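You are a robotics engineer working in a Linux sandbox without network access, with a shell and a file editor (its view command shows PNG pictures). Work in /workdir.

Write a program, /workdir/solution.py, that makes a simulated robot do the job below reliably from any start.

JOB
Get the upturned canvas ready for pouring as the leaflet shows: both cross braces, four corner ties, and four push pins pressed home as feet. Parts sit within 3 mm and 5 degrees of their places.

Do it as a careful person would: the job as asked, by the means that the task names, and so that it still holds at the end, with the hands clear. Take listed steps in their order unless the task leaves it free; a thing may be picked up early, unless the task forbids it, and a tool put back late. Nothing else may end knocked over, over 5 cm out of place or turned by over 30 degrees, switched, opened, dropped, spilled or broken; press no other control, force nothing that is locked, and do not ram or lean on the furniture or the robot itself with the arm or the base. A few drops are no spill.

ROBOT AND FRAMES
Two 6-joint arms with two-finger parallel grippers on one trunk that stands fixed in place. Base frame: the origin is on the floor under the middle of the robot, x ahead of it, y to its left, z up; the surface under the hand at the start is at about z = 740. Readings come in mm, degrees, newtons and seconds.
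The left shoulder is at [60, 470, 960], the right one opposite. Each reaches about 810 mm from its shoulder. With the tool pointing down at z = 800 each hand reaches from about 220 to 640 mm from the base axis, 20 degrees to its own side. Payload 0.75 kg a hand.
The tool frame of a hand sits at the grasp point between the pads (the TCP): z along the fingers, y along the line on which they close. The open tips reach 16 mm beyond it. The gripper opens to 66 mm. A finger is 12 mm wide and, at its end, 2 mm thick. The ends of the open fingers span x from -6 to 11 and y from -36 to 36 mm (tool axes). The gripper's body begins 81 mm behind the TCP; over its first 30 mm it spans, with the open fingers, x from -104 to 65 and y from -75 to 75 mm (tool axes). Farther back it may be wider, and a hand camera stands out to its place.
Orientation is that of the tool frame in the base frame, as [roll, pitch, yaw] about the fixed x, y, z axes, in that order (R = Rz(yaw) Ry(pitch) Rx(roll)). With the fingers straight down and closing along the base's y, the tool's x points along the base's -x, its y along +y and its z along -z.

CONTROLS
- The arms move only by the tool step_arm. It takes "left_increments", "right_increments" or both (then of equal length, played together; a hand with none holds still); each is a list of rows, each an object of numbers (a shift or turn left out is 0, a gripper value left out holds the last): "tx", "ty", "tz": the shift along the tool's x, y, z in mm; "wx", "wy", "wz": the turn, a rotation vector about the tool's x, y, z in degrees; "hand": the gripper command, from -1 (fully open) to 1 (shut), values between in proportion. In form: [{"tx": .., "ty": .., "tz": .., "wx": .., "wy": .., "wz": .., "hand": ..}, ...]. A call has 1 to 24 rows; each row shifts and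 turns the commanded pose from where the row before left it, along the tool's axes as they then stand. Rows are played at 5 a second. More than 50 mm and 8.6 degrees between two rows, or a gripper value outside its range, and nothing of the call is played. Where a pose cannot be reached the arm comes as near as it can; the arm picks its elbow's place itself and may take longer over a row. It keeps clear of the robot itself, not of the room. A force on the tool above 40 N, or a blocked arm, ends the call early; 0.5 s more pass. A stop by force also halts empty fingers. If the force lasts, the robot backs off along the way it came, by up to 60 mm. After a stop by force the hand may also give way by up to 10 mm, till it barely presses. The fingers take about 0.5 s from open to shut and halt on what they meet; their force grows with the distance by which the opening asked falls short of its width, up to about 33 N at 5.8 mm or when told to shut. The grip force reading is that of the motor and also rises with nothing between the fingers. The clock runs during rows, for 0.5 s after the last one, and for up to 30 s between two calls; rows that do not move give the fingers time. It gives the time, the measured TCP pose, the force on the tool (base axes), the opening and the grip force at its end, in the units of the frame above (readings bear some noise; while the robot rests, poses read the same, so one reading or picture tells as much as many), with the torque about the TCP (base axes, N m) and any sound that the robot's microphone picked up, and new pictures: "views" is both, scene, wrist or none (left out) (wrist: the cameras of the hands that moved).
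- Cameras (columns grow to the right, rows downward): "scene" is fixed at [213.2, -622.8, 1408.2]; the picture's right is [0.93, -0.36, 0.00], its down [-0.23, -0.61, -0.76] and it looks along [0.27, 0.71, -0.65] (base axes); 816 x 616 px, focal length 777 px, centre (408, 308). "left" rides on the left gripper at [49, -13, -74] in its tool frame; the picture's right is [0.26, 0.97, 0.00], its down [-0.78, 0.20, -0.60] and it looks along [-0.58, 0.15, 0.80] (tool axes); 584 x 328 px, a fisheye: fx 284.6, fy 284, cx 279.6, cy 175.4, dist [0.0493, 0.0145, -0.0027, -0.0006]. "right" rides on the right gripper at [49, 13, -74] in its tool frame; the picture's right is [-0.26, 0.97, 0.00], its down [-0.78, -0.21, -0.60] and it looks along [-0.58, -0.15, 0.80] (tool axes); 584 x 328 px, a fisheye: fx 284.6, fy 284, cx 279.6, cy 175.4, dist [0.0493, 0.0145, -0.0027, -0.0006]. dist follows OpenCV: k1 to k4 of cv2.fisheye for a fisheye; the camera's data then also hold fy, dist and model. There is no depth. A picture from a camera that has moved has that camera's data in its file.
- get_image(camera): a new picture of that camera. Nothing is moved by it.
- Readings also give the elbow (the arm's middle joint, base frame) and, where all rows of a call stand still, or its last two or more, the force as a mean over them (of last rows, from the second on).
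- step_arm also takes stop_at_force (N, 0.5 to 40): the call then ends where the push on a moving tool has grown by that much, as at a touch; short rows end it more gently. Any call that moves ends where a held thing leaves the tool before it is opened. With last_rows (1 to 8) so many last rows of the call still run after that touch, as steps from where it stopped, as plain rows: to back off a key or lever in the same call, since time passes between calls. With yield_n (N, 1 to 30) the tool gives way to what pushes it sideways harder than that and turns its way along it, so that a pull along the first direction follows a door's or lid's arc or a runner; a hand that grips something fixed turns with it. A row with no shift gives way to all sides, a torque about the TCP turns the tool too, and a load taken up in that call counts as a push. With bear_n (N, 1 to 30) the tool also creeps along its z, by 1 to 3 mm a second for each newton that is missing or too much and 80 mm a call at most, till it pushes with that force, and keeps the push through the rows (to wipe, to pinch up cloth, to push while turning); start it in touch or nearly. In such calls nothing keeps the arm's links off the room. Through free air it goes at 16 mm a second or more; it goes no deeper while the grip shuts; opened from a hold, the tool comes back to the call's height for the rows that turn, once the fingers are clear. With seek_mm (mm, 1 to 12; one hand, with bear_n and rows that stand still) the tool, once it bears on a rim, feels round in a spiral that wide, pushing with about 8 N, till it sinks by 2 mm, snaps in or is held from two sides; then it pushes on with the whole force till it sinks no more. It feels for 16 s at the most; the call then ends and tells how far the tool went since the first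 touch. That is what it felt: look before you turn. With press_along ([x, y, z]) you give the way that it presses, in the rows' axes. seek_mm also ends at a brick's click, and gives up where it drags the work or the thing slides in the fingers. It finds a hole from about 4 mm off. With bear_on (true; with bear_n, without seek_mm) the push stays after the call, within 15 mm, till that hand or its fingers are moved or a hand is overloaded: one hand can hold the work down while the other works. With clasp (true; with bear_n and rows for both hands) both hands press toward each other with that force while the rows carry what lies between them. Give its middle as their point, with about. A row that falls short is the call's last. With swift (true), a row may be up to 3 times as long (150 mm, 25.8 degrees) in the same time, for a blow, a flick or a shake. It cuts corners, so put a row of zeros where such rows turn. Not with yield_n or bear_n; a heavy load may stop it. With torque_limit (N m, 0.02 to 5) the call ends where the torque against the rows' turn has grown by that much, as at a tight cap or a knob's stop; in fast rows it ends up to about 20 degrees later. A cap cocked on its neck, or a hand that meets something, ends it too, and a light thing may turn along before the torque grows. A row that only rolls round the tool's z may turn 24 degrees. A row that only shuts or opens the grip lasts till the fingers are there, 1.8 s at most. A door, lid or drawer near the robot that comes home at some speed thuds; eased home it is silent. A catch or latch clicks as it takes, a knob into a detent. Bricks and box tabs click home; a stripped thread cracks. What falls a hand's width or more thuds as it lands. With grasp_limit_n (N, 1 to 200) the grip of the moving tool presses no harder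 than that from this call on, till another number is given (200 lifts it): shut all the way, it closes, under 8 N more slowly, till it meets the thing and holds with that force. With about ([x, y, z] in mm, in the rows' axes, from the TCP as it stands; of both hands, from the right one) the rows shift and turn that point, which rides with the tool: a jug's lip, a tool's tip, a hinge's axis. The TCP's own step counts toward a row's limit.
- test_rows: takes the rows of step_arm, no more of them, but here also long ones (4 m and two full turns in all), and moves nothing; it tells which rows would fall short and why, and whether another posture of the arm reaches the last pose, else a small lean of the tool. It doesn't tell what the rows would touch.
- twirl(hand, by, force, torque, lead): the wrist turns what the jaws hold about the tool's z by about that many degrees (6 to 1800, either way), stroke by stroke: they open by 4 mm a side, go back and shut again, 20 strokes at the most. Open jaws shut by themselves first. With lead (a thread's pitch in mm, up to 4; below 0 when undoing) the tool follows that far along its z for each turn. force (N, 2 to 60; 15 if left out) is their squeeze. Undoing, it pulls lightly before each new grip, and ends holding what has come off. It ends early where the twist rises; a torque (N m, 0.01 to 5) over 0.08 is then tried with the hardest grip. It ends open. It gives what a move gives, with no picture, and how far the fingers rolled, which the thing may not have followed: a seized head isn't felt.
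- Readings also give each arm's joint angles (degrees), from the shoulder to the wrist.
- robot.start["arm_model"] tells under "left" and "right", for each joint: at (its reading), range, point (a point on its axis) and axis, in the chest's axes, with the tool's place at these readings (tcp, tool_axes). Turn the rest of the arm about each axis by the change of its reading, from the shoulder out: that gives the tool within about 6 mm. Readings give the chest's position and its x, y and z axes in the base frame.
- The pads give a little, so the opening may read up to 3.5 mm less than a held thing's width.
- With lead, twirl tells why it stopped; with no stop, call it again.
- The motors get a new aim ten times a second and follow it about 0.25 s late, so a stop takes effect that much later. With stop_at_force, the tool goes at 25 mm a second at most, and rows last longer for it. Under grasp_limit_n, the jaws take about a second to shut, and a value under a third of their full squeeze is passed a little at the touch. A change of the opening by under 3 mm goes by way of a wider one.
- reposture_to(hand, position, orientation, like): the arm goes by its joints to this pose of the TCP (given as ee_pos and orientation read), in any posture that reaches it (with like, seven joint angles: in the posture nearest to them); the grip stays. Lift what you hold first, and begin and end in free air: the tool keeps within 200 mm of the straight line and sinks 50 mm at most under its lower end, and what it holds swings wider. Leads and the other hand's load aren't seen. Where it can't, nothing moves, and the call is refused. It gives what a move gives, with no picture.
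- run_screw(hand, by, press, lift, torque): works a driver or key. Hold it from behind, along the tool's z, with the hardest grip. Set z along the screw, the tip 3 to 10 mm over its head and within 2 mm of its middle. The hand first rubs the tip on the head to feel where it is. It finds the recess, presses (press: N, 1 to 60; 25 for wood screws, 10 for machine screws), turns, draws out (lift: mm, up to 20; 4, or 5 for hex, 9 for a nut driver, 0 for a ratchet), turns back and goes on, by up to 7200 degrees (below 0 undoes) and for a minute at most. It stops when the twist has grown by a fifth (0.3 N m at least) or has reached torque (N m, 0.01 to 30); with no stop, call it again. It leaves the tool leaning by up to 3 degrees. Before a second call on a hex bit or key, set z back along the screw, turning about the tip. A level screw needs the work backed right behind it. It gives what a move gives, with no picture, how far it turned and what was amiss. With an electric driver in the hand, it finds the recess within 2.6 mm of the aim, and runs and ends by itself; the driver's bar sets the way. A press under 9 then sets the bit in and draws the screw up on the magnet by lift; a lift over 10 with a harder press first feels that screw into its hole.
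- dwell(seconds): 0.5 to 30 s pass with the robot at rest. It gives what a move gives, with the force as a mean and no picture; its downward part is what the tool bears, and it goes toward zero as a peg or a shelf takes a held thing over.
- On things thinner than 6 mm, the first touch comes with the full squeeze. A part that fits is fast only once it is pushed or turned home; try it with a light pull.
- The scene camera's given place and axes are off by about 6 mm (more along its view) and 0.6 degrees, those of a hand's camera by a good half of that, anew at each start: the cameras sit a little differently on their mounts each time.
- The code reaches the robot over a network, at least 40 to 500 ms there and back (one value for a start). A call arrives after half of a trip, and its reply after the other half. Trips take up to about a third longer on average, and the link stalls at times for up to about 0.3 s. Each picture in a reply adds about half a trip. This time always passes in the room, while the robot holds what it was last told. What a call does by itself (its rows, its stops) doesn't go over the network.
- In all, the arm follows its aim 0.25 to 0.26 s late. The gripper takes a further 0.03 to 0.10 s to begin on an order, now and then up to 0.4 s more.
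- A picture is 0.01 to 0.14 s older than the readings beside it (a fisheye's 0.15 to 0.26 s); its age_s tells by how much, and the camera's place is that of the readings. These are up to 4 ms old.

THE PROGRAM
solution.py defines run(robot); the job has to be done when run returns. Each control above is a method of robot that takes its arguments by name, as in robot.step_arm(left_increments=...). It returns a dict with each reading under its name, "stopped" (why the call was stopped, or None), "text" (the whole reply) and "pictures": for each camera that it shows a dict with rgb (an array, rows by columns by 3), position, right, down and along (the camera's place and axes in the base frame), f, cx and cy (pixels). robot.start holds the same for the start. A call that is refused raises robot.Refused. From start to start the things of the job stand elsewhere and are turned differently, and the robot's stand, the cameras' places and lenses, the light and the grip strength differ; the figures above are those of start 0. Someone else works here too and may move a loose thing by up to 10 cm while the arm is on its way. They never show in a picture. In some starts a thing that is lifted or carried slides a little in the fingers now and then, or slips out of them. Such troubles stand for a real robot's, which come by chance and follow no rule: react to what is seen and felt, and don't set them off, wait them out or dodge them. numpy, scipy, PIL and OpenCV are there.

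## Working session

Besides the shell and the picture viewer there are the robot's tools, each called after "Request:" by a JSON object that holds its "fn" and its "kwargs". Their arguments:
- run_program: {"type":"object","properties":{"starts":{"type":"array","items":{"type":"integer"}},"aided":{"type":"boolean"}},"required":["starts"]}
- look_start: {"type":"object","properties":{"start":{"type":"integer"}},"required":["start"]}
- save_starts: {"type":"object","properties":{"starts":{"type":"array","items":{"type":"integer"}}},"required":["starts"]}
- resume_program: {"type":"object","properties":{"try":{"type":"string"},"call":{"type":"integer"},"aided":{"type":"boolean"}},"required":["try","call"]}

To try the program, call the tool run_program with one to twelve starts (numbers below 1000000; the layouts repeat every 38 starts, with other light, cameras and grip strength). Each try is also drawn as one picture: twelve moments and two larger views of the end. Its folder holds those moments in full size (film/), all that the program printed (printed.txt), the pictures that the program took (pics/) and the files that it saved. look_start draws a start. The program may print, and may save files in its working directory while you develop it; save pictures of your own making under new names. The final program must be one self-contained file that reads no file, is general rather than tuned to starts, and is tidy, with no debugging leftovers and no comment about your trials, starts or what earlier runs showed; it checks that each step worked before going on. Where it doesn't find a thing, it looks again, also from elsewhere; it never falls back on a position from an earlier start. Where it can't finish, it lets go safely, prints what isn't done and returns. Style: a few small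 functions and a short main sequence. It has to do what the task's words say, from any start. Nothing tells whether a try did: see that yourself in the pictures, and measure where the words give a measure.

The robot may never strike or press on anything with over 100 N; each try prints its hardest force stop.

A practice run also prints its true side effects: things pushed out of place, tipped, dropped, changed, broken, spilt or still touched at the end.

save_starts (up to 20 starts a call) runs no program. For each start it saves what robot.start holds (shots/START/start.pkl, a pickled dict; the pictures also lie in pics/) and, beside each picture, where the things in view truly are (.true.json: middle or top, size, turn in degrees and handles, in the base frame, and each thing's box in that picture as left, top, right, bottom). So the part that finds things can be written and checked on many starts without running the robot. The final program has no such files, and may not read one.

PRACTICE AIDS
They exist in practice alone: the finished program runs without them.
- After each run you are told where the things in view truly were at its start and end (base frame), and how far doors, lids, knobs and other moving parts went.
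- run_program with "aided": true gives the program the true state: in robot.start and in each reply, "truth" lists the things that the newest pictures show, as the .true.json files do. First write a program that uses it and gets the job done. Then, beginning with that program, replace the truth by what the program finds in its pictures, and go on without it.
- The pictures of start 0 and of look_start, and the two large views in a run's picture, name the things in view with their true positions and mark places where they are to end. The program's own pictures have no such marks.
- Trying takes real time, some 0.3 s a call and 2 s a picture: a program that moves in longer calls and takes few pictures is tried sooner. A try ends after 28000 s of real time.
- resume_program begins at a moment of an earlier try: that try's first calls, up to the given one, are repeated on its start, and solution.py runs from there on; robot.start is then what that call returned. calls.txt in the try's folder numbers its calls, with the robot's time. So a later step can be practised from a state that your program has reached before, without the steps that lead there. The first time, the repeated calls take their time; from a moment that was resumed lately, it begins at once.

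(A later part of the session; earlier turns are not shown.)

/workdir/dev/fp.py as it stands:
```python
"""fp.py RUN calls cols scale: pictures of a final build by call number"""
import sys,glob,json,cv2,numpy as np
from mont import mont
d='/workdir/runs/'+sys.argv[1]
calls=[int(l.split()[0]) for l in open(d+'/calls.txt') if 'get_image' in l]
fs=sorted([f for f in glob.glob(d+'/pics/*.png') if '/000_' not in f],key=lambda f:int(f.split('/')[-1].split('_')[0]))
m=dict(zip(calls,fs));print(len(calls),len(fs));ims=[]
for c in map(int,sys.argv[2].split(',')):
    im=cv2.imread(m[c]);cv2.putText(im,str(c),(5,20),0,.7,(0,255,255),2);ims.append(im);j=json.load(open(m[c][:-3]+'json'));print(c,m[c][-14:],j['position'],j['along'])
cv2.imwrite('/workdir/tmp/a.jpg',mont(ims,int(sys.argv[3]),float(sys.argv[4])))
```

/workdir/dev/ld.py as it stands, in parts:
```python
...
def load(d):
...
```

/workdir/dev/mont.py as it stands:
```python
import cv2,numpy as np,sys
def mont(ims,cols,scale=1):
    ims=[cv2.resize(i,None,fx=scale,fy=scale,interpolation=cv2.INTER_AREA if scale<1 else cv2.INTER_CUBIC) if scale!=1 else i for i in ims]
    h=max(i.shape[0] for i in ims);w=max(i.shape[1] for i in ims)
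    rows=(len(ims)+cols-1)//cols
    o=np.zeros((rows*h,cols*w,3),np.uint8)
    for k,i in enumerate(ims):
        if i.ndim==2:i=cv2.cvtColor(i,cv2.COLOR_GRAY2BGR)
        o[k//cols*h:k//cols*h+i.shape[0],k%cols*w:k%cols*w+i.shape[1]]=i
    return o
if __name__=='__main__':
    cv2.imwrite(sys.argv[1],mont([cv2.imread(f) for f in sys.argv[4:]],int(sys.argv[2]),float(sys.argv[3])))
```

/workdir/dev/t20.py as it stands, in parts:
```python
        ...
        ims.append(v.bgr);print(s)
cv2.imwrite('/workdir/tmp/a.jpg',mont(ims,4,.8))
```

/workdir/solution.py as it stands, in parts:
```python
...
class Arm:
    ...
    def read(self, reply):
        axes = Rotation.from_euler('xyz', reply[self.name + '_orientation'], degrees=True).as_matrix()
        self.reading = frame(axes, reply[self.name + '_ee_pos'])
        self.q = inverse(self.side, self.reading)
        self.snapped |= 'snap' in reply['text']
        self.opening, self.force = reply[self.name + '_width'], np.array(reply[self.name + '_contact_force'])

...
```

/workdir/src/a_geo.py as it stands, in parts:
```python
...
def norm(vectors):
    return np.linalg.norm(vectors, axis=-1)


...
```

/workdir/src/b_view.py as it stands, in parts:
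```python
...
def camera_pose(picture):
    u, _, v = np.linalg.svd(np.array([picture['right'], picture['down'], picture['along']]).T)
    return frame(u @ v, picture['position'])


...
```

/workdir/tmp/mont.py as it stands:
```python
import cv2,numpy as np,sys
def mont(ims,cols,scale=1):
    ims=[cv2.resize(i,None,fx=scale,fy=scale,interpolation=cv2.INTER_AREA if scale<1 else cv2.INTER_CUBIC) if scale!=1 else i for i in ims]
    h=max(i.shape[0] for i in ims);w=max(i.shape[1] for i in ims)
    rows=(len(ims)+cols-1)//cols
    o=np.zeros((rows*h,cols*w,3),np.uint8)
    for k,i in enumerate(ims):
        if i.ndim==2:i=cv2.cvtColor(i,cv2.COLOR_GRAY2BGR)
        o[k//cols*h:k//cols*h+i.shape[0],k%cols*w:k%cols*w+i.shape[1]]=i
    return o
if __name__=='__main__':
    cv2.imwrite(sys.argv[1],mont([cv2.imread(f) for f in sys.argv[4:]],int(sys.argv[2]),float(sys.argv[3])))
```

View /workdir/runs/054_start167/film.png

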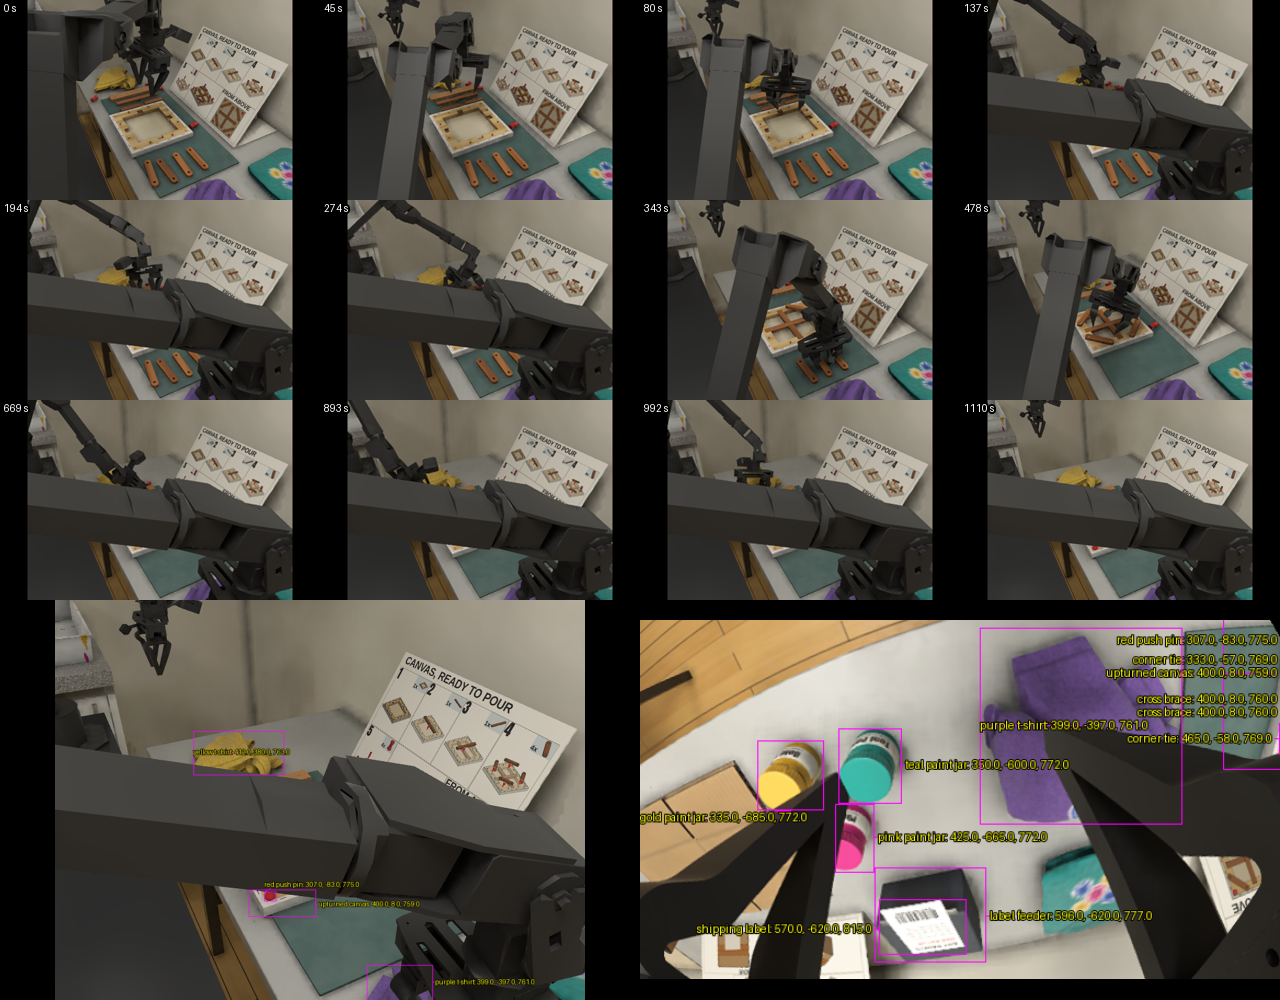

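View /workdir/runs/054_start171/film.png

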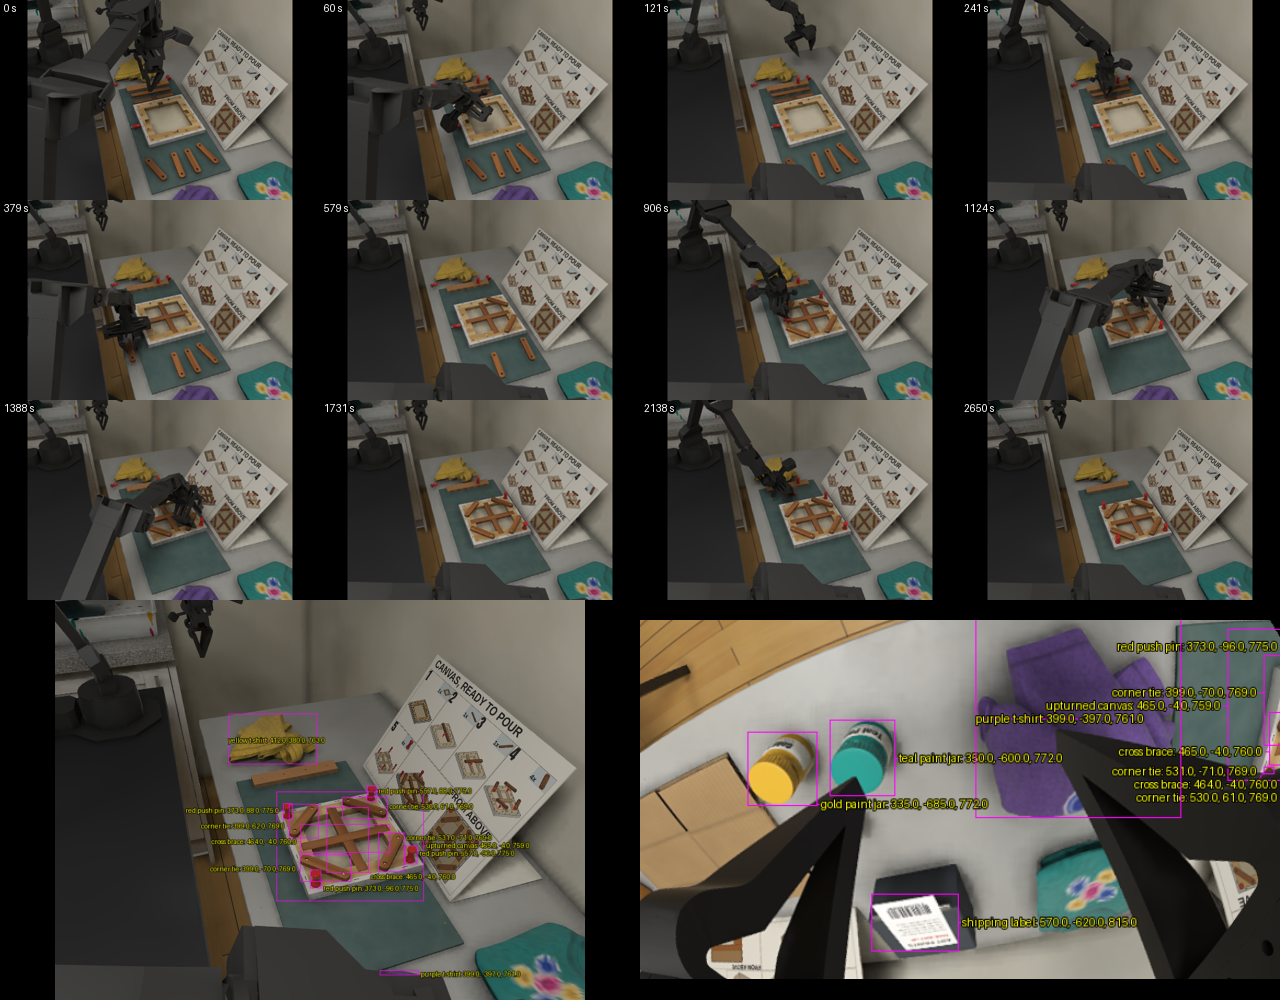

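```bash
cd /workdir && cat > dev/corner.py <<'P'
"""corner.py RUN:x,y ... : the last close hand pictures of a point"""
import sys,glob,json,cv2,numpy as np
rows=[]
for a in sys.argv[1:]:
    run,p=a.split(':');P=np.array([*map(float,p.split(',')),778.])
    fs=sorted(glob.glob(f'/workdir/runs/{run}/pics/*.png'),key=lambda f:int(f.split('/')[-1].split('_')[0]))
    got=[]
    for f in fs[::-1]:
        if 'scene' in f: continue
        j=json.load(open(f[:-3]+'json'));d=P-np.array(j['position']);c=np.array([j['right'],j['down'],j['along']])@d
        r=np.hypot(*c[:2]);t=np.arctan2(r,c[2]);uv=c[:2]/r*t*j['f']+[j['cx'],j['cy']]
        if np.linalg.norm(d)<165 and 60<uv[0]<520 and 0<uv[1]<200: got.append(f)
        if len(got)==2: break
    ims=[]
    for f in got:
        im=cv2.resize(cv2.imread(f),None,fx=1.25,fy=1.25,interpolation=cv2.INTER_CUBIC)[:330];cv2.putText(im,run[-3:]+' '+p+' '+f.split('/')[-1],(5,320),0,.6,(0,255,255),2);ims.append(im)
    rows.append(np.hstack(ims))
cv2.imwrite('/workdir/tmp/a.jpg',np.vstack(rows))
P
python3 dev/corner.py 054_start167:308,101 054_start167:491,-85 054_start168:531,-42 054_start172:399,42
```

```text
(no output)
```

View /workdir/tmp/a.jpg

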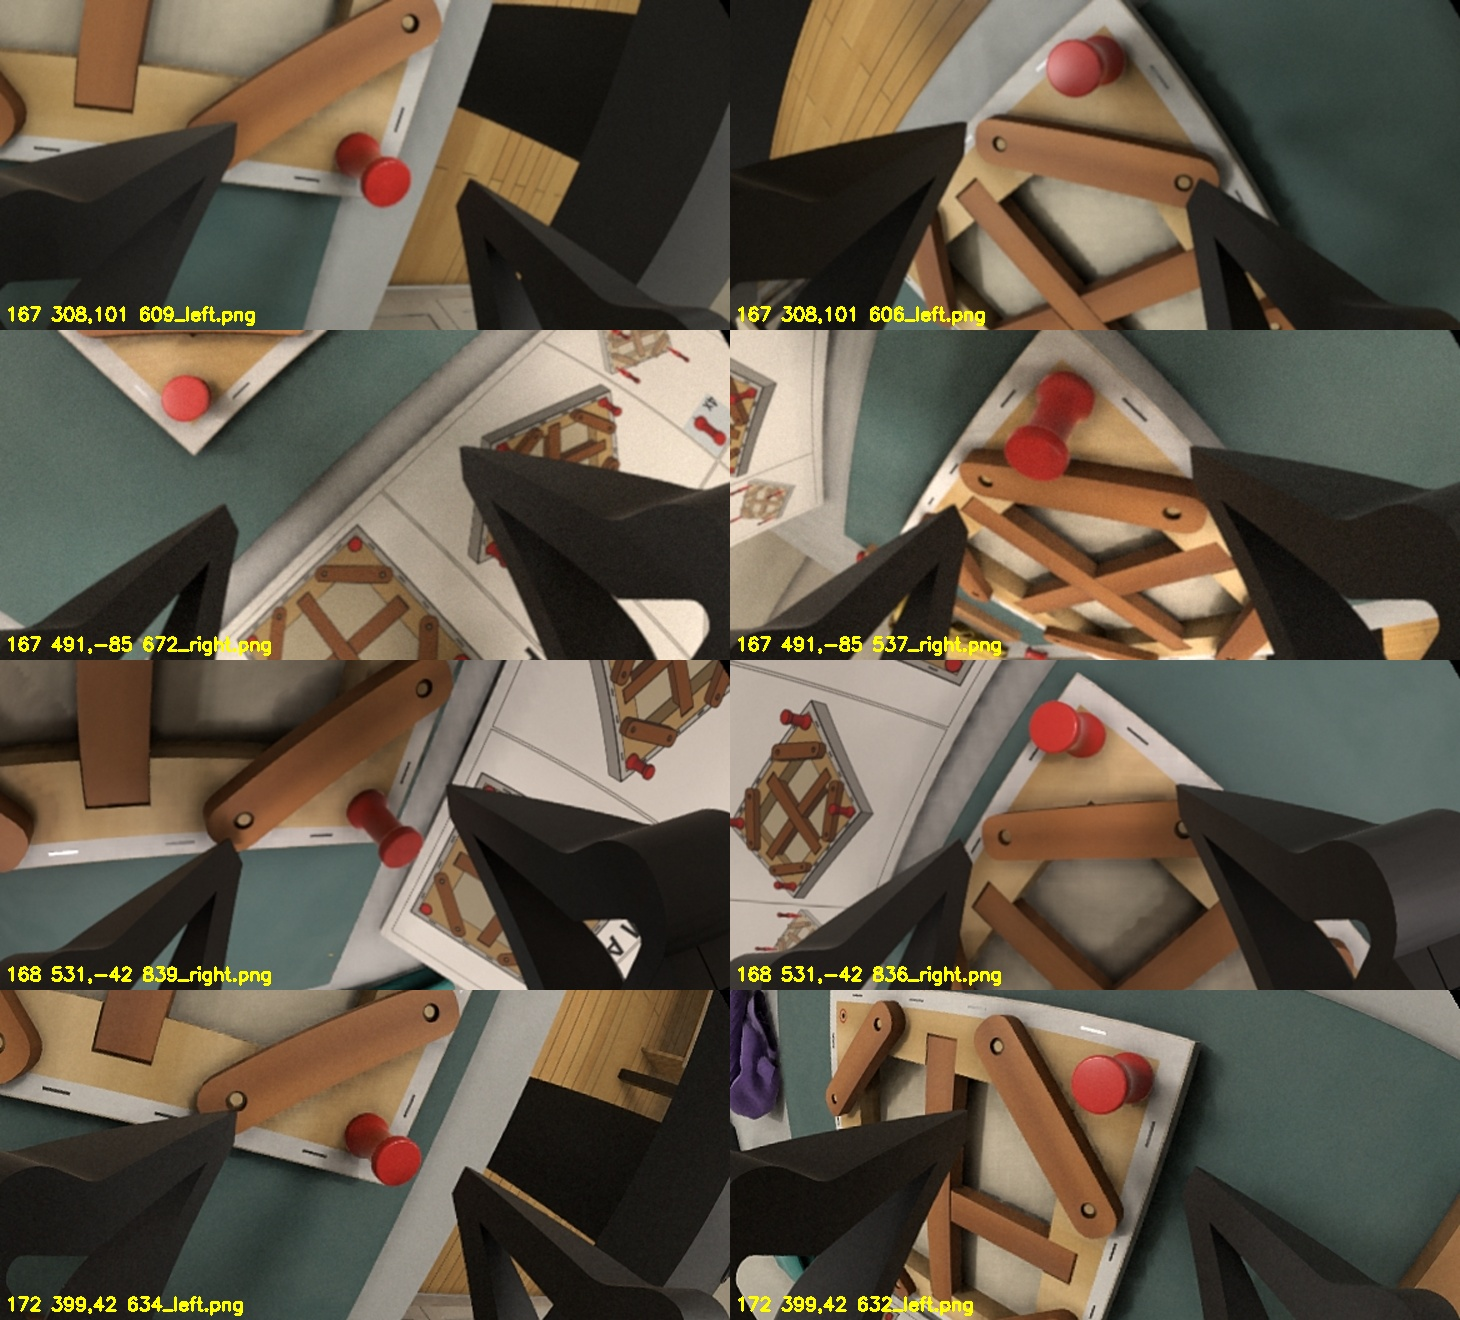

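```bash
cd /workdir && python3 - <<'P'
import glob,json,numpy as np
for s in range(161,173):
    d=f'runs/054_start{s}'
    calls=[(int(l.split()[0]),float(l.split()[1])) for l in open(d+'/calls.txt') if 'get_image' in l]
    fs=sorted([f for f in glob.glob(d+'/pics/*.png') if '/000_' not in f],key=lambda f:int(f.split('/')[-1].split('_')[0]))
    z=[json.load(open(f[:-3]+'json'))['position'][2] for f in fs]
    out=[];run=[]
    for (c,t),h in zip(calls,z):
        if h>955: run.append(c)
        else:
            if len(run)>=2: out.append((run[0],len(run)))
            run=[]
    print(s,len(calls),len(fs),out)
P
sed -n '/^def survey/,/^def [a-z]*_/p' solution.py | head -50; sed -n '/^def locate_canvas/,/^$/p' solution.py
```

```text
161 143 143 [(42, 2)]
162 149 149 [(40, 2), (272, 2)]
163 142 142 [(42, 3), (421, 4)]
164 125 125 [(40, 2)]
165 154 154 [(42, 3), (51, 2), (521, 6)]
166 141 141 [(44, 2), (124, 2)]
167 150 150 [(7, 2), (42, 3), (51, 2), (625, 2), (632, 2)]
168 201 201 [(42, 5), (105, 2), (112, 2), (422, 2), (507, 4), (538, 2), (545, 2)]
169 152 152 [(44, 2), (556, 2)]
170 151 151 [(44, 2), (589, 2)]
171 330 330 [(42, 3), (99, 2), (318, 2), (558, 4), (662, 2), (689, 3), (752, 4), (794, 2), (801, 2), (853, 2), (1035, 2), (1100, 2), (1253, 2)]
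172 122 122 [(40, 3)]
def survey(bench, views=()):
    """Look over the whole bench and note what lies where."""
    views = list(views)
    for index, spot, lean, roll in SURVEY_VIEWS:
        arm = bench.arms[index]
        pose = aimed(bench, arm, apply(bench.board, (*spot, 8)), lean, 12 * bench.variation(), roll + 35 * bench.variation(), 220)
        if strain(arm, pose) < np.inf:
            travel(bench, arm, pose, rest=1)
            views.append(arm.look())
    find_fixtures(bench, views)
    masked = [past_leaflet(bench, view) for view in views]
    bench.cloth = map_cloth(masked[-len(SURVEY_VIEWS):])
    bench.loose, bench.surveyed = find_bars(bench, masked) + find_pins(bench, views), True
    bench.redraw()


# ---------------------------------------------------------------- choosing arm and grip

TIP = shift(-PAD_X, 0, -TIP_Z)  # the tool, from the middle of the fingers' ends


@dataclass(eq=False)
class Grip:
    """The tool in the frame of a part, and the part's width between the fingers."""
    tool: np.ndarray
    width: float
    cost: float = 0.
    can_fit: bool = True
    gentle: bool = False


@dataclass
class Hold:
    """The tool and the part, as a grip puts them at some place, and how far the fingers may open there."""
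    cost: float
    grip: Grip
    tool: np.ndarray
    part: np.ndarray
    opening: float


@dataclass
class Move:
    cost: float
    arm: Arm
    part: Part
    take: Hold
    put: Hold
    final: bool
    held: np.ndarray = None  # the part's pose in the tool
def locate_canvas(bench):
    """Look for the canvas from high up, from one side after another."""
    for attitude, arm in itertools.product(CALIBRATION_VIEWS, sorted(bench.arms, key=lambda arm: arm.parked)):
        pose = aimed(bench, arm, bench.canvas[:3, 3], *attitude[:3], 250)
        if strain(arm, pose) < np.inf:
            travel(bench, arm, pose, rest=1)
            fit = search_canvas(arm.look(), bench.canvas, bench.fitted)
            if fit:
                bench.canvas = flat(*fit.pose[:2, 3], FRAME_TOP, yaw_of(fit.pose))
                return
    raise Trouble('the canvas cannot be found')
```

```bash
cd /workdir && python3 - <<'P'
import glob,json,numpy as np,re
print(re.search(r'SURVEY_VIEWS = .*?\n\n',open('solution.py').read(),re.S).group(0))
for s in range(161,173):
    d=f'runs/054_start{s}'
    calls=[(int(l.split()[0]),float(l.split()[1])) for l in open(d+'/calls.txt') if 'get_image' in l]
    fs=sorted([f for f in glob.glob(d+'/pics/*.png') if '/000_' not in f],key=lambda f:int(f.split('/')[-1].split('_')[0]))
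    z=[json.load(open(f[:-3]+'json'))['position'][2] for f in fs]
    out=[];run=[]
    for k,((c,t),h) in enumerate(zip(calls,z)):
        if h>915: run.append(k)
        else:
            if len(run)>=5 and run[0]>8 and calls[run[0]][0]>65: out.append([calls[i][0] for i in range(run[0]-3,run[0]+1)])
            run=[]
    print(s,out)
P
```

```text
SURVEY_VIEWS = [(1, (150, -40), 20, 30), (1, (80, -210), 10, 70), (1, (-70, -210), 0, 30), (1, (-140, -60), 0, -60),
                (0, (-140, 60), 0, 60), (0, (-110, 240), 0, -20), (0, (20, 220), 10, -70), (0, (150, 290), 15, 60),
                (0, (150, 110), 20, -30), (0, (0, 60), 10, 0)]
FIGURE, FIGURE_HALF = shift(69, -127), (52, 52)  # the leaflet's brown view from above, from the middle of its foot


161 []
162 [[258, 261, 263, 268]]
163 [[401, 404, 411, 416]]
164 []
165 [[483, 493, 503, 521]]
166 [[110, 112, 114, 119]]
167 [[604, 606, 608, 620]]
168 [[89, 93, 95, 100], [402, 415, 418, 420], [480, 482, 492, 500], [524, 526, 528, 533]]
169 [[359, 366, 368, 380], [540, 542, 545, 547]]
170 [[565, 570, 577, 584]]
171 [[79, 85, 88, 90], [307, 312, 314, 316], [532, 539, 541, 558], [647, 649, 651, 653], [676, 679, 682, 685], [728, 730, 732, 752], [785, 788, 790, 792], [826, 829, 831, 847], [1008, 1010, 1013, 1030], [1072, 1086, 1089, 1091], [1239, 1242, 1244, 1246]]
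172 []
```

```bash
cd /workdir/dev && python3 fp.py 054_start171 85,88,307,312,314,532,539,541,647,649,651,676,679,682,728,730,732,785,788,790,826,829,831,1008,1010,1013,1072,1086,1089,1239,1242,1244 4 .68 >/dev/null; cp ../tmp/a.jpg ../tmp/b.jpg; cd .. ; python3 - <<'P'
import glob,cv2,numpy as np
sel={162:[258,261,263,268],163:[401,404,411,416],165:[483,493,503,521],166:[110,112,114,119],167:[604,606,608,620],168:[95,402,415,418,482,492,526,528],169:[366,368,542,545],170:[565,570,577,584]}
ims=[]
for s,cs in sel.items():
    d=f'runs/054_start{s}'
    calls=[int(l.split()[0]) for l in open(d+'/calls.txt') if 'get_image' in l]
    fs=sorted([f for f in glob.glob(d+'/pics/*.png') if '/000_' not in f],key=lambda f:int(f.split('/')[-1].split('_')[0]))
    m=dict(zip(calls,fs))
    for c in cs:
        im=cv2.resize(cv2.imread(m[c]),None,fx=.62,fy=.62,interpolation=cv2.INTER_AREA);cv2.putText(im,f'{s} {c}',(5,195),0,.5,(0,255,255),1);ims.append(im)
cv2.imwrite('tmp/a.jpg',np.vstack([np.hstack(ims[i:i+4]) for i in range(0,len(ims),4)]))
P
```

```text
(no output)
```

View /workdir/tmp/b.jpg

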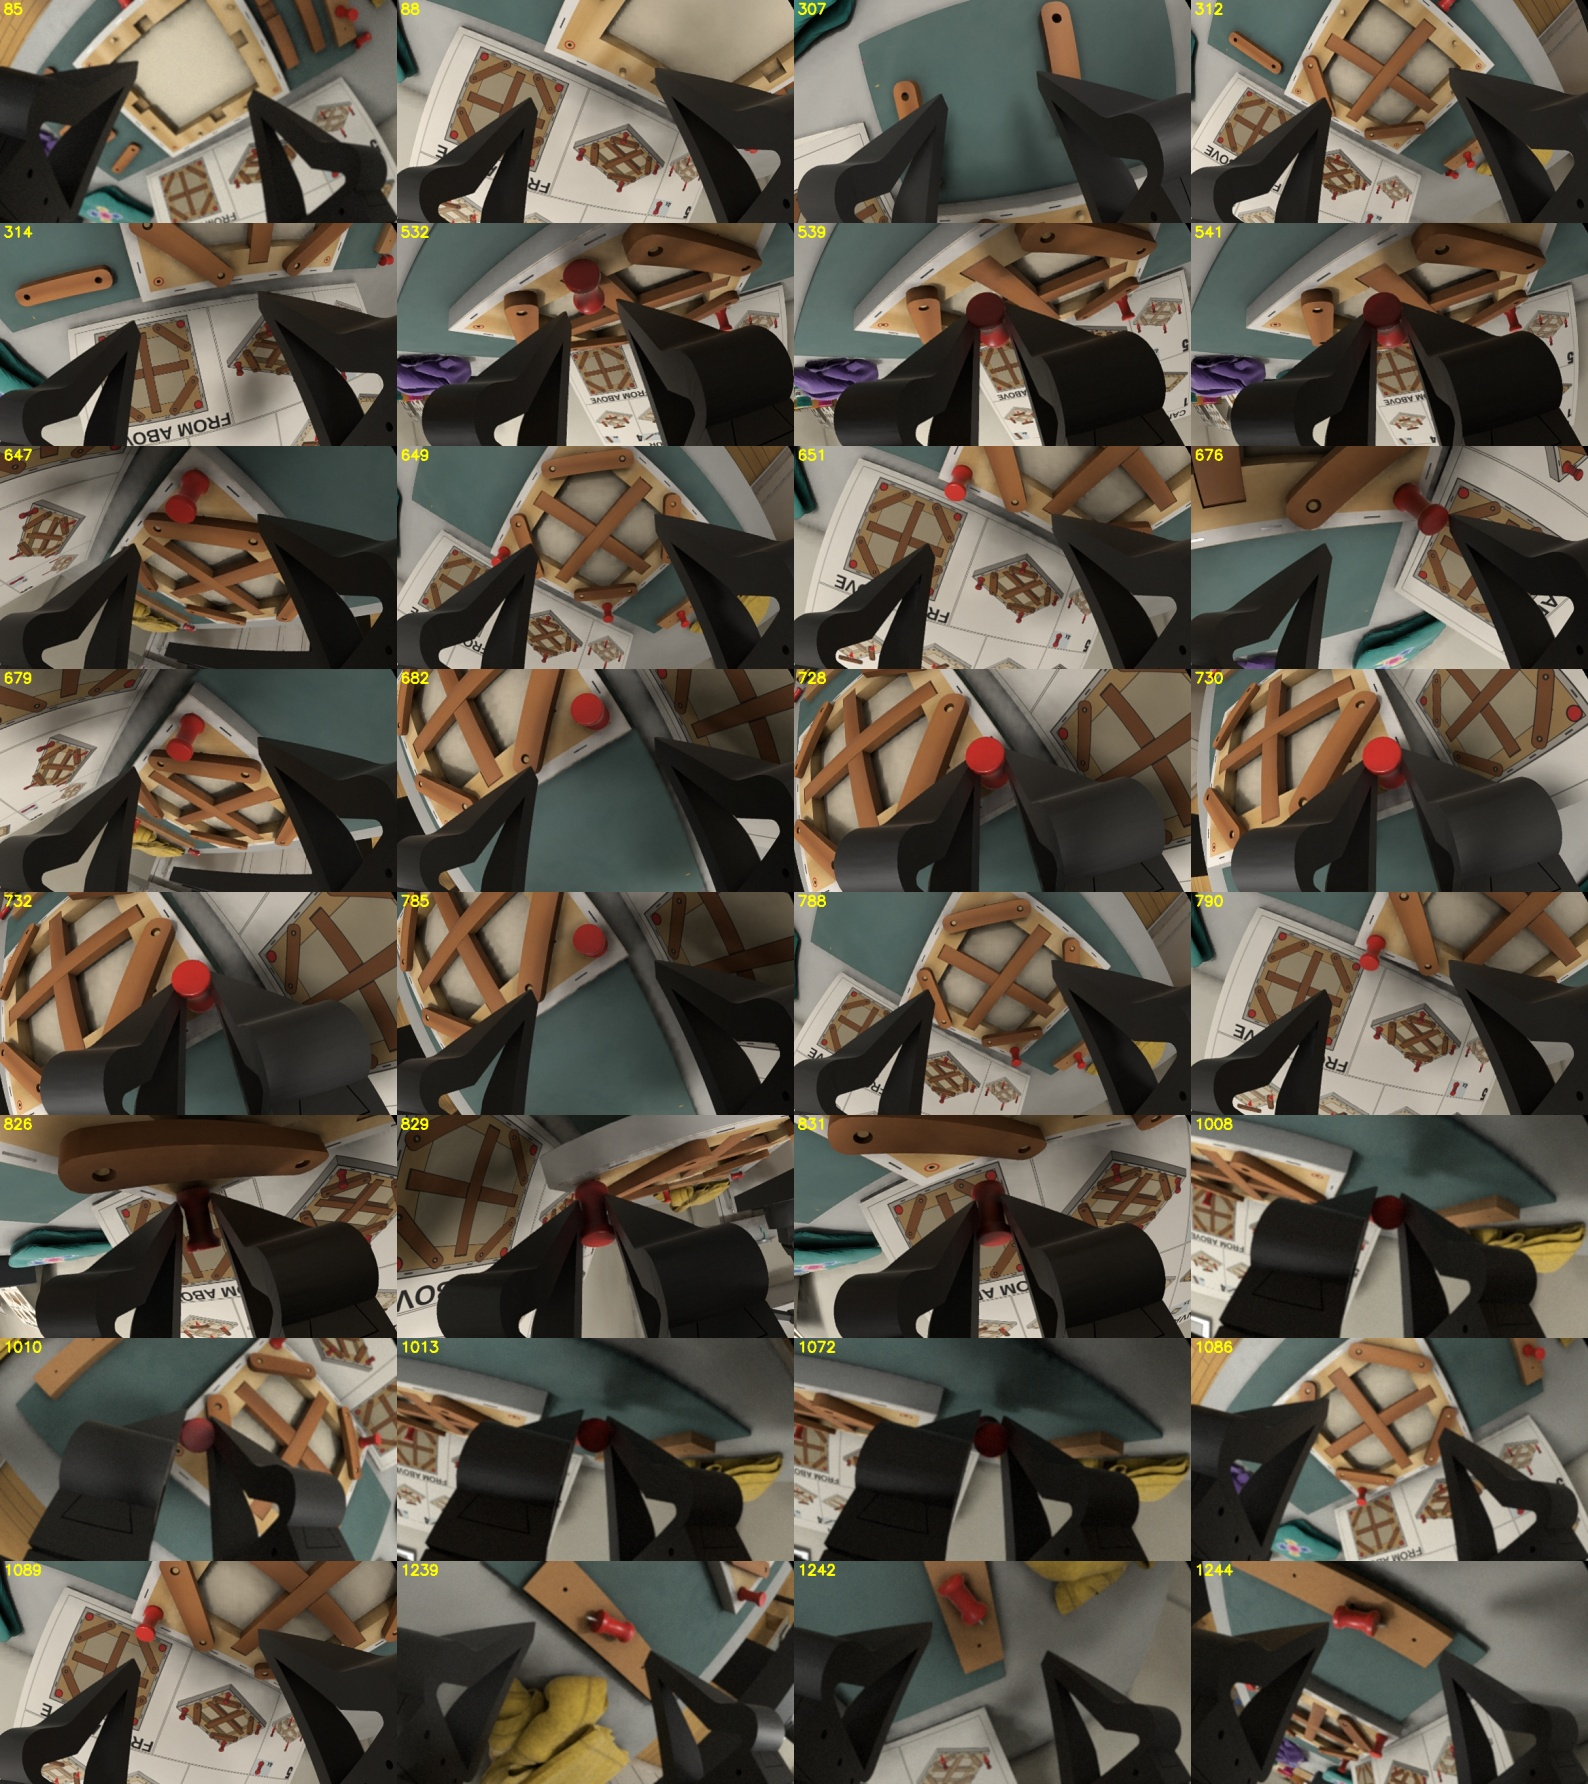

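View /workdir/tmp/a.jpg

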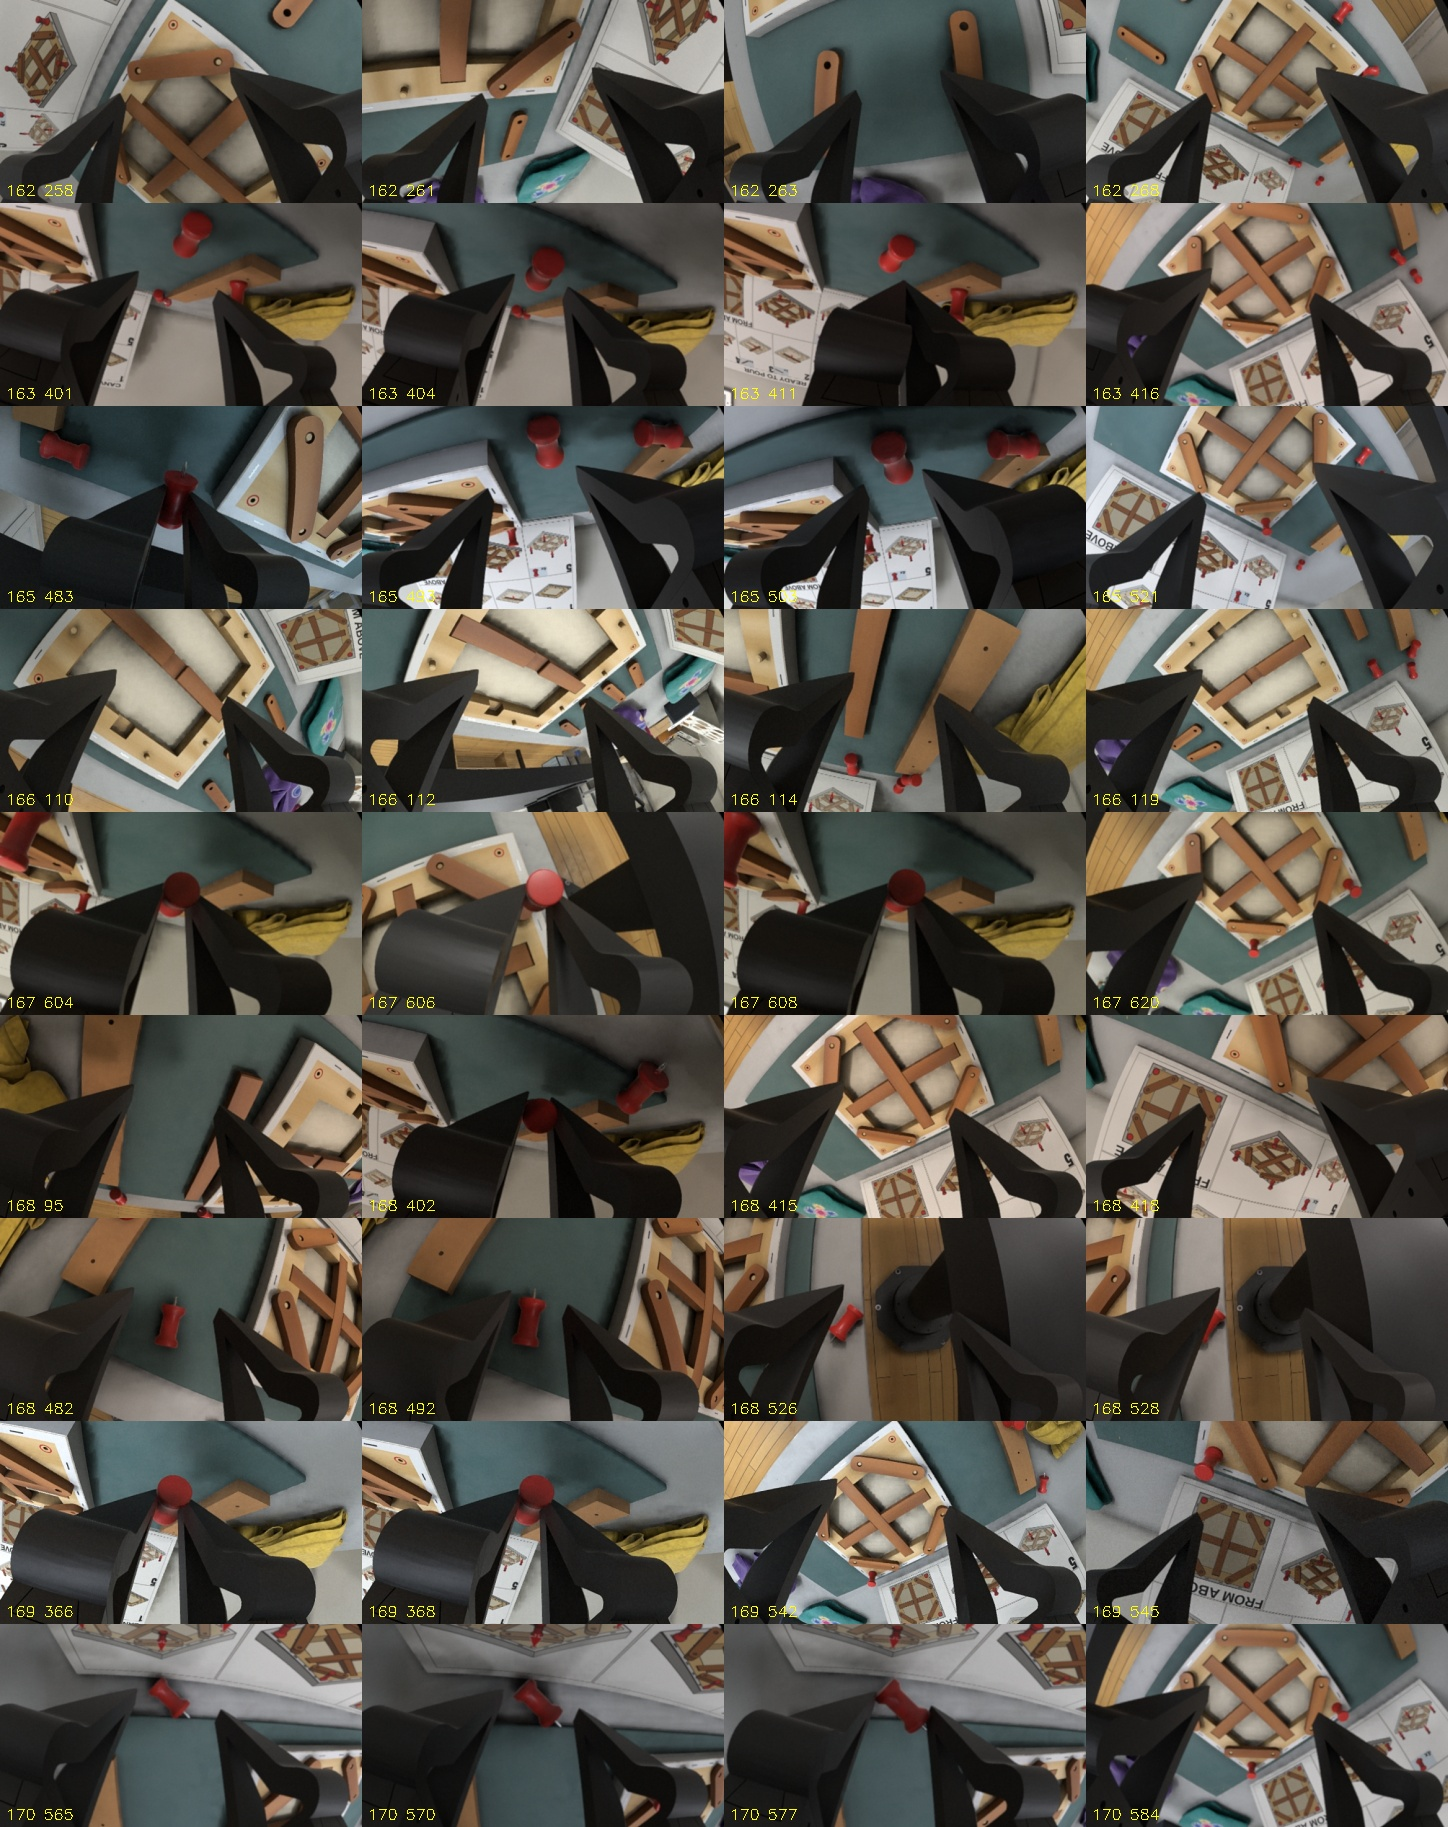

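```bash
cd /workdir && cmp solution.py old/solution_054_final.py && python3 - <<'P'
import ast
src=open('solution.py').read()
for n in ast.parse(src).body:
    if getattr(n,'name','') in ('inspect','in_place','sight_canvas','aimed','Bench','draw_out','pick','put_back','find_pins','search_canvas','fitted_solids'):
        print(ast.get_source_segment(src,n),'\n')
P
grep -n "CHECK_VIEWS\|INSPECT" solution.py | head; sed -n 625,690p runs/054_start171/calls.txt | tr '\n' ';'
```

```text
class Bench:
    """The arms, and all that is known of the things on the table."""

    def __init__(self, robot):
        self.arms = [Arm(robot, name) for name in SIDES]
        self.canvas = self.board = self.leaflet = None
        self.cloth = np.full(np.add(cells(np.full(2, 1e4)), 1), TABLE, 'f4')
        self.loose, self.fitted, self.failed_holds, self.troubles = [], [], [], []
        self.surveyed, self.unchecked = False, None
        self.redraw()

    def variation(self):
        """0, 1 or -1: changes with every trouble, so that things are looked for from other angles."""
        return (0, 1, -1)[len(self.troubles) % 3]

    def fitted_parts(self):
        return [Part(slot.kind, self.canvas @ slot.pose) for slot in self.fitted]

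    def boxes(self, but):
        boxes = [part.box() for part in self.loose + self.fitted_parts() if part is not but]
        if self.canvas is not None:
            for side in (self.canvas @ frame(rot('z', turn)) for turn in range(0, 360, 90)):
                boxes.append((side @ shift(HOLE, 0, -1), (CANVAS_HALF - HOLE, CANVAS_HALF, 1)))
                boxes += [(side @ shift(HOLE, y, 4), (3, 3, 4)) for y in (-PEG, PEG)]
        if self.board is not None:
            boxes += [(self.board, BOARD_HALF), (self.board @ HOLDER, HOLDER_HALF)]
        return boxes + ([] if self.leaflet is None else [(self.leaflet, LEAFLET_HALF)])

    def redraw(self, but=None):
        """Map the heights of everything but one part, as they are and widened by several margins."""
        heights = self.cloth.copy()
        for box in self.boxes(but):
            points = box_skin(*box, 1.4)
            np.maximum.at(heights, cells(points), points[:, 2].astype('f4'))
        self.heights = {margin: cv2.dilate(heights, disc(margin / GRID)) for margin in (0, 2, 6, 14)}

    def headroom(self, points, margin):
        return (points[:, 2] - self.heights[margin][cells(points)]).min() 

def aimed(bench, arm, target, lean, sideways, roll, distance, floor=0.):
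    """A pose that shows a target in the clear part of the picture, drawn back as far as reach and room ask."""
    out = target - shoulder(arm.side)
    axes = rot('z', np.degrees(np.arctan2(out[1], out[0]))) @ rot('y', -lean) @ rot('x', sideways) @ DOWN @ rot('z', roll)
    pose = frame(axes, target - axes @ apply(arm.mount, distance * CLEAR_SIGHT))
    pose[2, 3] = max(pose[2, 3], floor)
    for _ in range(80):
        if bench.headroom(apply(pose, hand_points(WIDE)), 14) < 12:
            pose[2, 3] += 4
        elif arm.joints(pose)[2] < 45:
            pose[:2, 3] -= 5 * unit(out[:2])
    return pose 

def search_canvas(view, near, fitted=()):
    """The canvas in a picture, close to a pose or else anywhere round it; None if it isn't there."""
    for span, yaws in ((48, (-5, 0, 5)), (160, range(-42, 43, 6))):
        fits = []
        for rough in [spot_canvas(view, near @ shift(z=dz), span, yaws) for dz in (0, -15, 15)]:
            bare = past_parts(view, [Part(slot.kind, rough @ slot.pose) for slot in fitted])
            fits.append(fit_canvas(bare, rough, [20] * 3 + [6] * 3, (20, 12, 12, 8, 6, 4, 3, 2, 2)))
        fit = max(fits, key=lambda fit: fit.matched)
        if fit.matched > 180 and fit.share > .75:
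            return fit
    return None 

def find_pins(bench, views):
    pins, known = [], [part for part in bench.fitted_parts() if part.kind == 'pin']
    heights, masked = (749, 756, 765, 774), [past_parts(past_leaflet(bench, view), known) for view in views]
    red = np.array([cv2.GaussianBlur(bench_map(masked, pin_red, z), (0, 0), 2) for z in heights])
    for _ in range(8):
        for layer, pin in itertools.product(red, known + pins):
            erase(layer, pin.box(4))
        level, row, col = np.unravel_index(red.argmax(), red.shape)
        if red.max() < .35 or len(known + pins) == 4:
            break
        centre = np.r_[cell_place(col, row), heights[level]]
        fit, _ = solve_pin([past_canvas(bench, view, centre) for view in best_views(views, centre, 4)], centre)
        red[:, max(row - 3, 0):row + 4, max(col - 3, 0):col + 4] = 0
        apart = all(norm(fit.pose[:3, 3] - pin.pose[:3, 3]) > (25 if pin in known else 12) for pin in known + pins)
        if fit.matched > 60 and fit.share > .3 and apart:
            pins.append(Part('pin', above_table(fit.pose)))
    return pins 

def sight_canvas(bench, view, parts, doubt=1.):
    """Refine the pose of the canvas, if enough of it is in view."""
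    level = flat(*bench.canvas[:2, 3], FRAME_TOP, yaw_of(bench.canvas)) if doubt >= 1 else bench.canvas
    fit = fit_canvas(past_parts(view, parts + bench.fitted_parts()), level, doubt * np.array([3, 3, 1, .15, .15, 2]))
    if convincing(fit, 'canvas'):
        bench.canvas = fit.pose
    elif fit.seen > 50 or doubt >= 1:
        raise Trouble('the canvas is no longer where it was seen') 

def inspect(bench, slots):
    """Look at filled slots from two sides. Gives how far each part is off its place, along and about its axes."""
    centre, views, errors = np.mean([slot.pose[:3, 3] for slot in slots], 0), [], {}
    arm, poses = viewpoints(bench, apply(bench.canvas, centre), 2, 120 + .7 * HALF_SIZE[slots[-1].kind][0],
                            (bench.canvas @ slots[0].pose)[:3, 0])
    for pose in poses:
        arm.grip = -1.
        travel(bench, arm, pose, rest=1)
        views.append(arm.look())
        sight_canvas(bench, views[-1], [])
        views[-1].camera = inv(bench.canvas) @ views[-1].camera
    for slot in slots:
        covers = [other for other in bench.fitted if other.pose[2, 3] > slot.pose[2, 3]]
        fit = fit_part([past_parts(view, covers) for view in views], slot, (3, 3, 3, 4 if slot.kind == 'pin' else .2, 4, 3))
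        errors[slot] = untwist(inv(slot.pose) @ fit.pose) if convincing(fit, slot.kind) else np.full(6, np.inf)
    return errors 

def in_place(kind, error):
    """Whether a part with this error is home. A brace that lies flush can't be off lengthwise."""
    if kind == 'pin':
        return norm(error[:2]) < 2.6 and error[2] < 2.2 and norm(error[3:5]) < 5.3
    return (abs(error) < ((3, 3, 2.5, 5, 3, 4) if kind == 'tie' else (20, 2.5, 2, 5, 1.6, 3))).all() 

def draw_out(arm):
    """Ease a pin out of the holder by a steady, light pull. Gives whether it came out.

    The board's end may rise with the pin, so the pin counts as free only once the pull has gone.
    """
    start, waits = arm.pose, 0
    for _ in range(70):
        miss = arm.miss(start, FINGERTIP)
        risen = miss[2] < -14
        if arm.force[2] > -7.5 and not risen:
            arm.press(FINGERTIP, -2, [*.8 * miss[:2], 0, 0])
        if arm.force[2] < -6.5 or risen:
            arm.wait(30)
            waits += 1
        if risen and arm.force[2] > -4:
            return True
        if waits == 20:
            break
    arm.move(start, 5)
    return False 

def pick(bench, move):
    """Shut the fingers and lift the part. They centre it and, unless it jams crosswise, turn it parallel to them."""
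    arm, held, grip = move.arm, inv(move.arm.pose) @ move.part.pose, move.take.grip
    move.held = held
    despite_slip(arm.fingers, 0, grip.gentle)
    turn = np.degrees(np.cross(held[:3, :3] @ grip.tool[:3, 1], (0, 1, 0))) * (arm.opening < PIN_LENGTH + 1.5)
    move.held = twist([held[0, 3], 0, held[2, 3], *turn]) @ frame(held[:3, :3])
    if not -11 < arm.opening - grip.width < (4 if grip.can_fit else 11):
        let_go(arm, move.take.opening + 4)
        raise Trouble(f'the fingers missed the {move.part.kind}')
    bench.redraw(but=move.part)
    lifted = shift(z=30) @ arm.pose
    if in_holder(bench, move.part.kind, move.part.pose) and not draw_out(arm):
        let_go(arm, move.take.opening)
        raise Trouble('a pin is stuck in the holder')
    despite_slip(arm.move, lifted, 8, rest=2)
    sight_held(move) 

def put_back(bench, move):
    """Give up a move, and avoid its grip from now on. A pin from the holder is laid on a free place instead."""
    bench.failed_holds.append(move.take)
    move.part.studied, puts = False, []
    if not move.arm.loaded:
        return
    if in_holder(bench, move.part.kind, move.take.part):
        options = [(move.arm, Grip(inv(move.held), move.take.grip.width))]
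        puts = [put for _, pose in resting_places(bench, 'pin') for put in holds(bench, 'pin', pose, options, (0, 180)).values()]
    lay_down(bench, move, min(puts, key=lambda put: put.cost, default=move.take)) 

625 1082.6 s step_arm;626 1083.5 s step_arm;627 1085.0 s step_arm;628 1086.2 s step_arm;629 1087.5 s step_arm;630 1088.9 s step_arm;631 1090.2 s step_arm;632 1091.5 s step_arm;633 1092.8 s step_arm;634 1094.0 s step_arm;635 1095.3 s step_arm;636 1096.6 s step_arm;637 1097.9 s step_arm;638 1099.2 s step_arm;639 1100.3 s step_arm;640 1101.7 s step_arm;641 1103.2 s step_arm;642 1105.6 s step_arm;643 1113.2 s step_arm;644 1114.1 s step_arm;645 1114.3 s get_image;646 1117.6 s step_arm;647 1117.7 s get_image;648 1122.3 s step_arm;649 1122.5 s get_image;650 1124.5 s step_arm;651 1124.7 s get_image;652 1127.2 s step_arm;653 1127.4 s get_image;654 1130.0 s step_arm;655 1130.2 s get_image;656 1134.0 s step_arm;657 1134.2 s get_image;658 1139.2 s step_arm;659 1143.0 s step_arm;660 1143.2 s get_image;661 1146.8 s step_arm;662 1147.0 s get_image;663 1149.6 s step_arm;664 1149.8 s get_image;665 1154.0 s step_arm;666 1154.2 s get_image;667 1157.2 s step_arm;668 1157.4 s get_image;669 1159.8 s step_arm;670 1159.9 s get_image;671 1174.5 s step_arm;672 1179.0 s step_arm;673 1179.2 s get_image;674 1184.9 s step_arm;675 1187.2 s step_arm;676 1187.3 s get_image;677 1193.3 s step_arm;678 1195.6 s step_arm;679 1195.8 s get_image;680 1201.9 s step_arm;681 1204.5 s step_arm;682 1204.7 s get_image;683 1211.0 s step_arm;684 1211.8 s step_arm;685 1212.0 s get_image;686 1214.6 s step_arm;687 1214.8 s get_image;688 1217.2 s step_arm;689 1217.3 s get_image;690 1219.9 s step_arm;
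```

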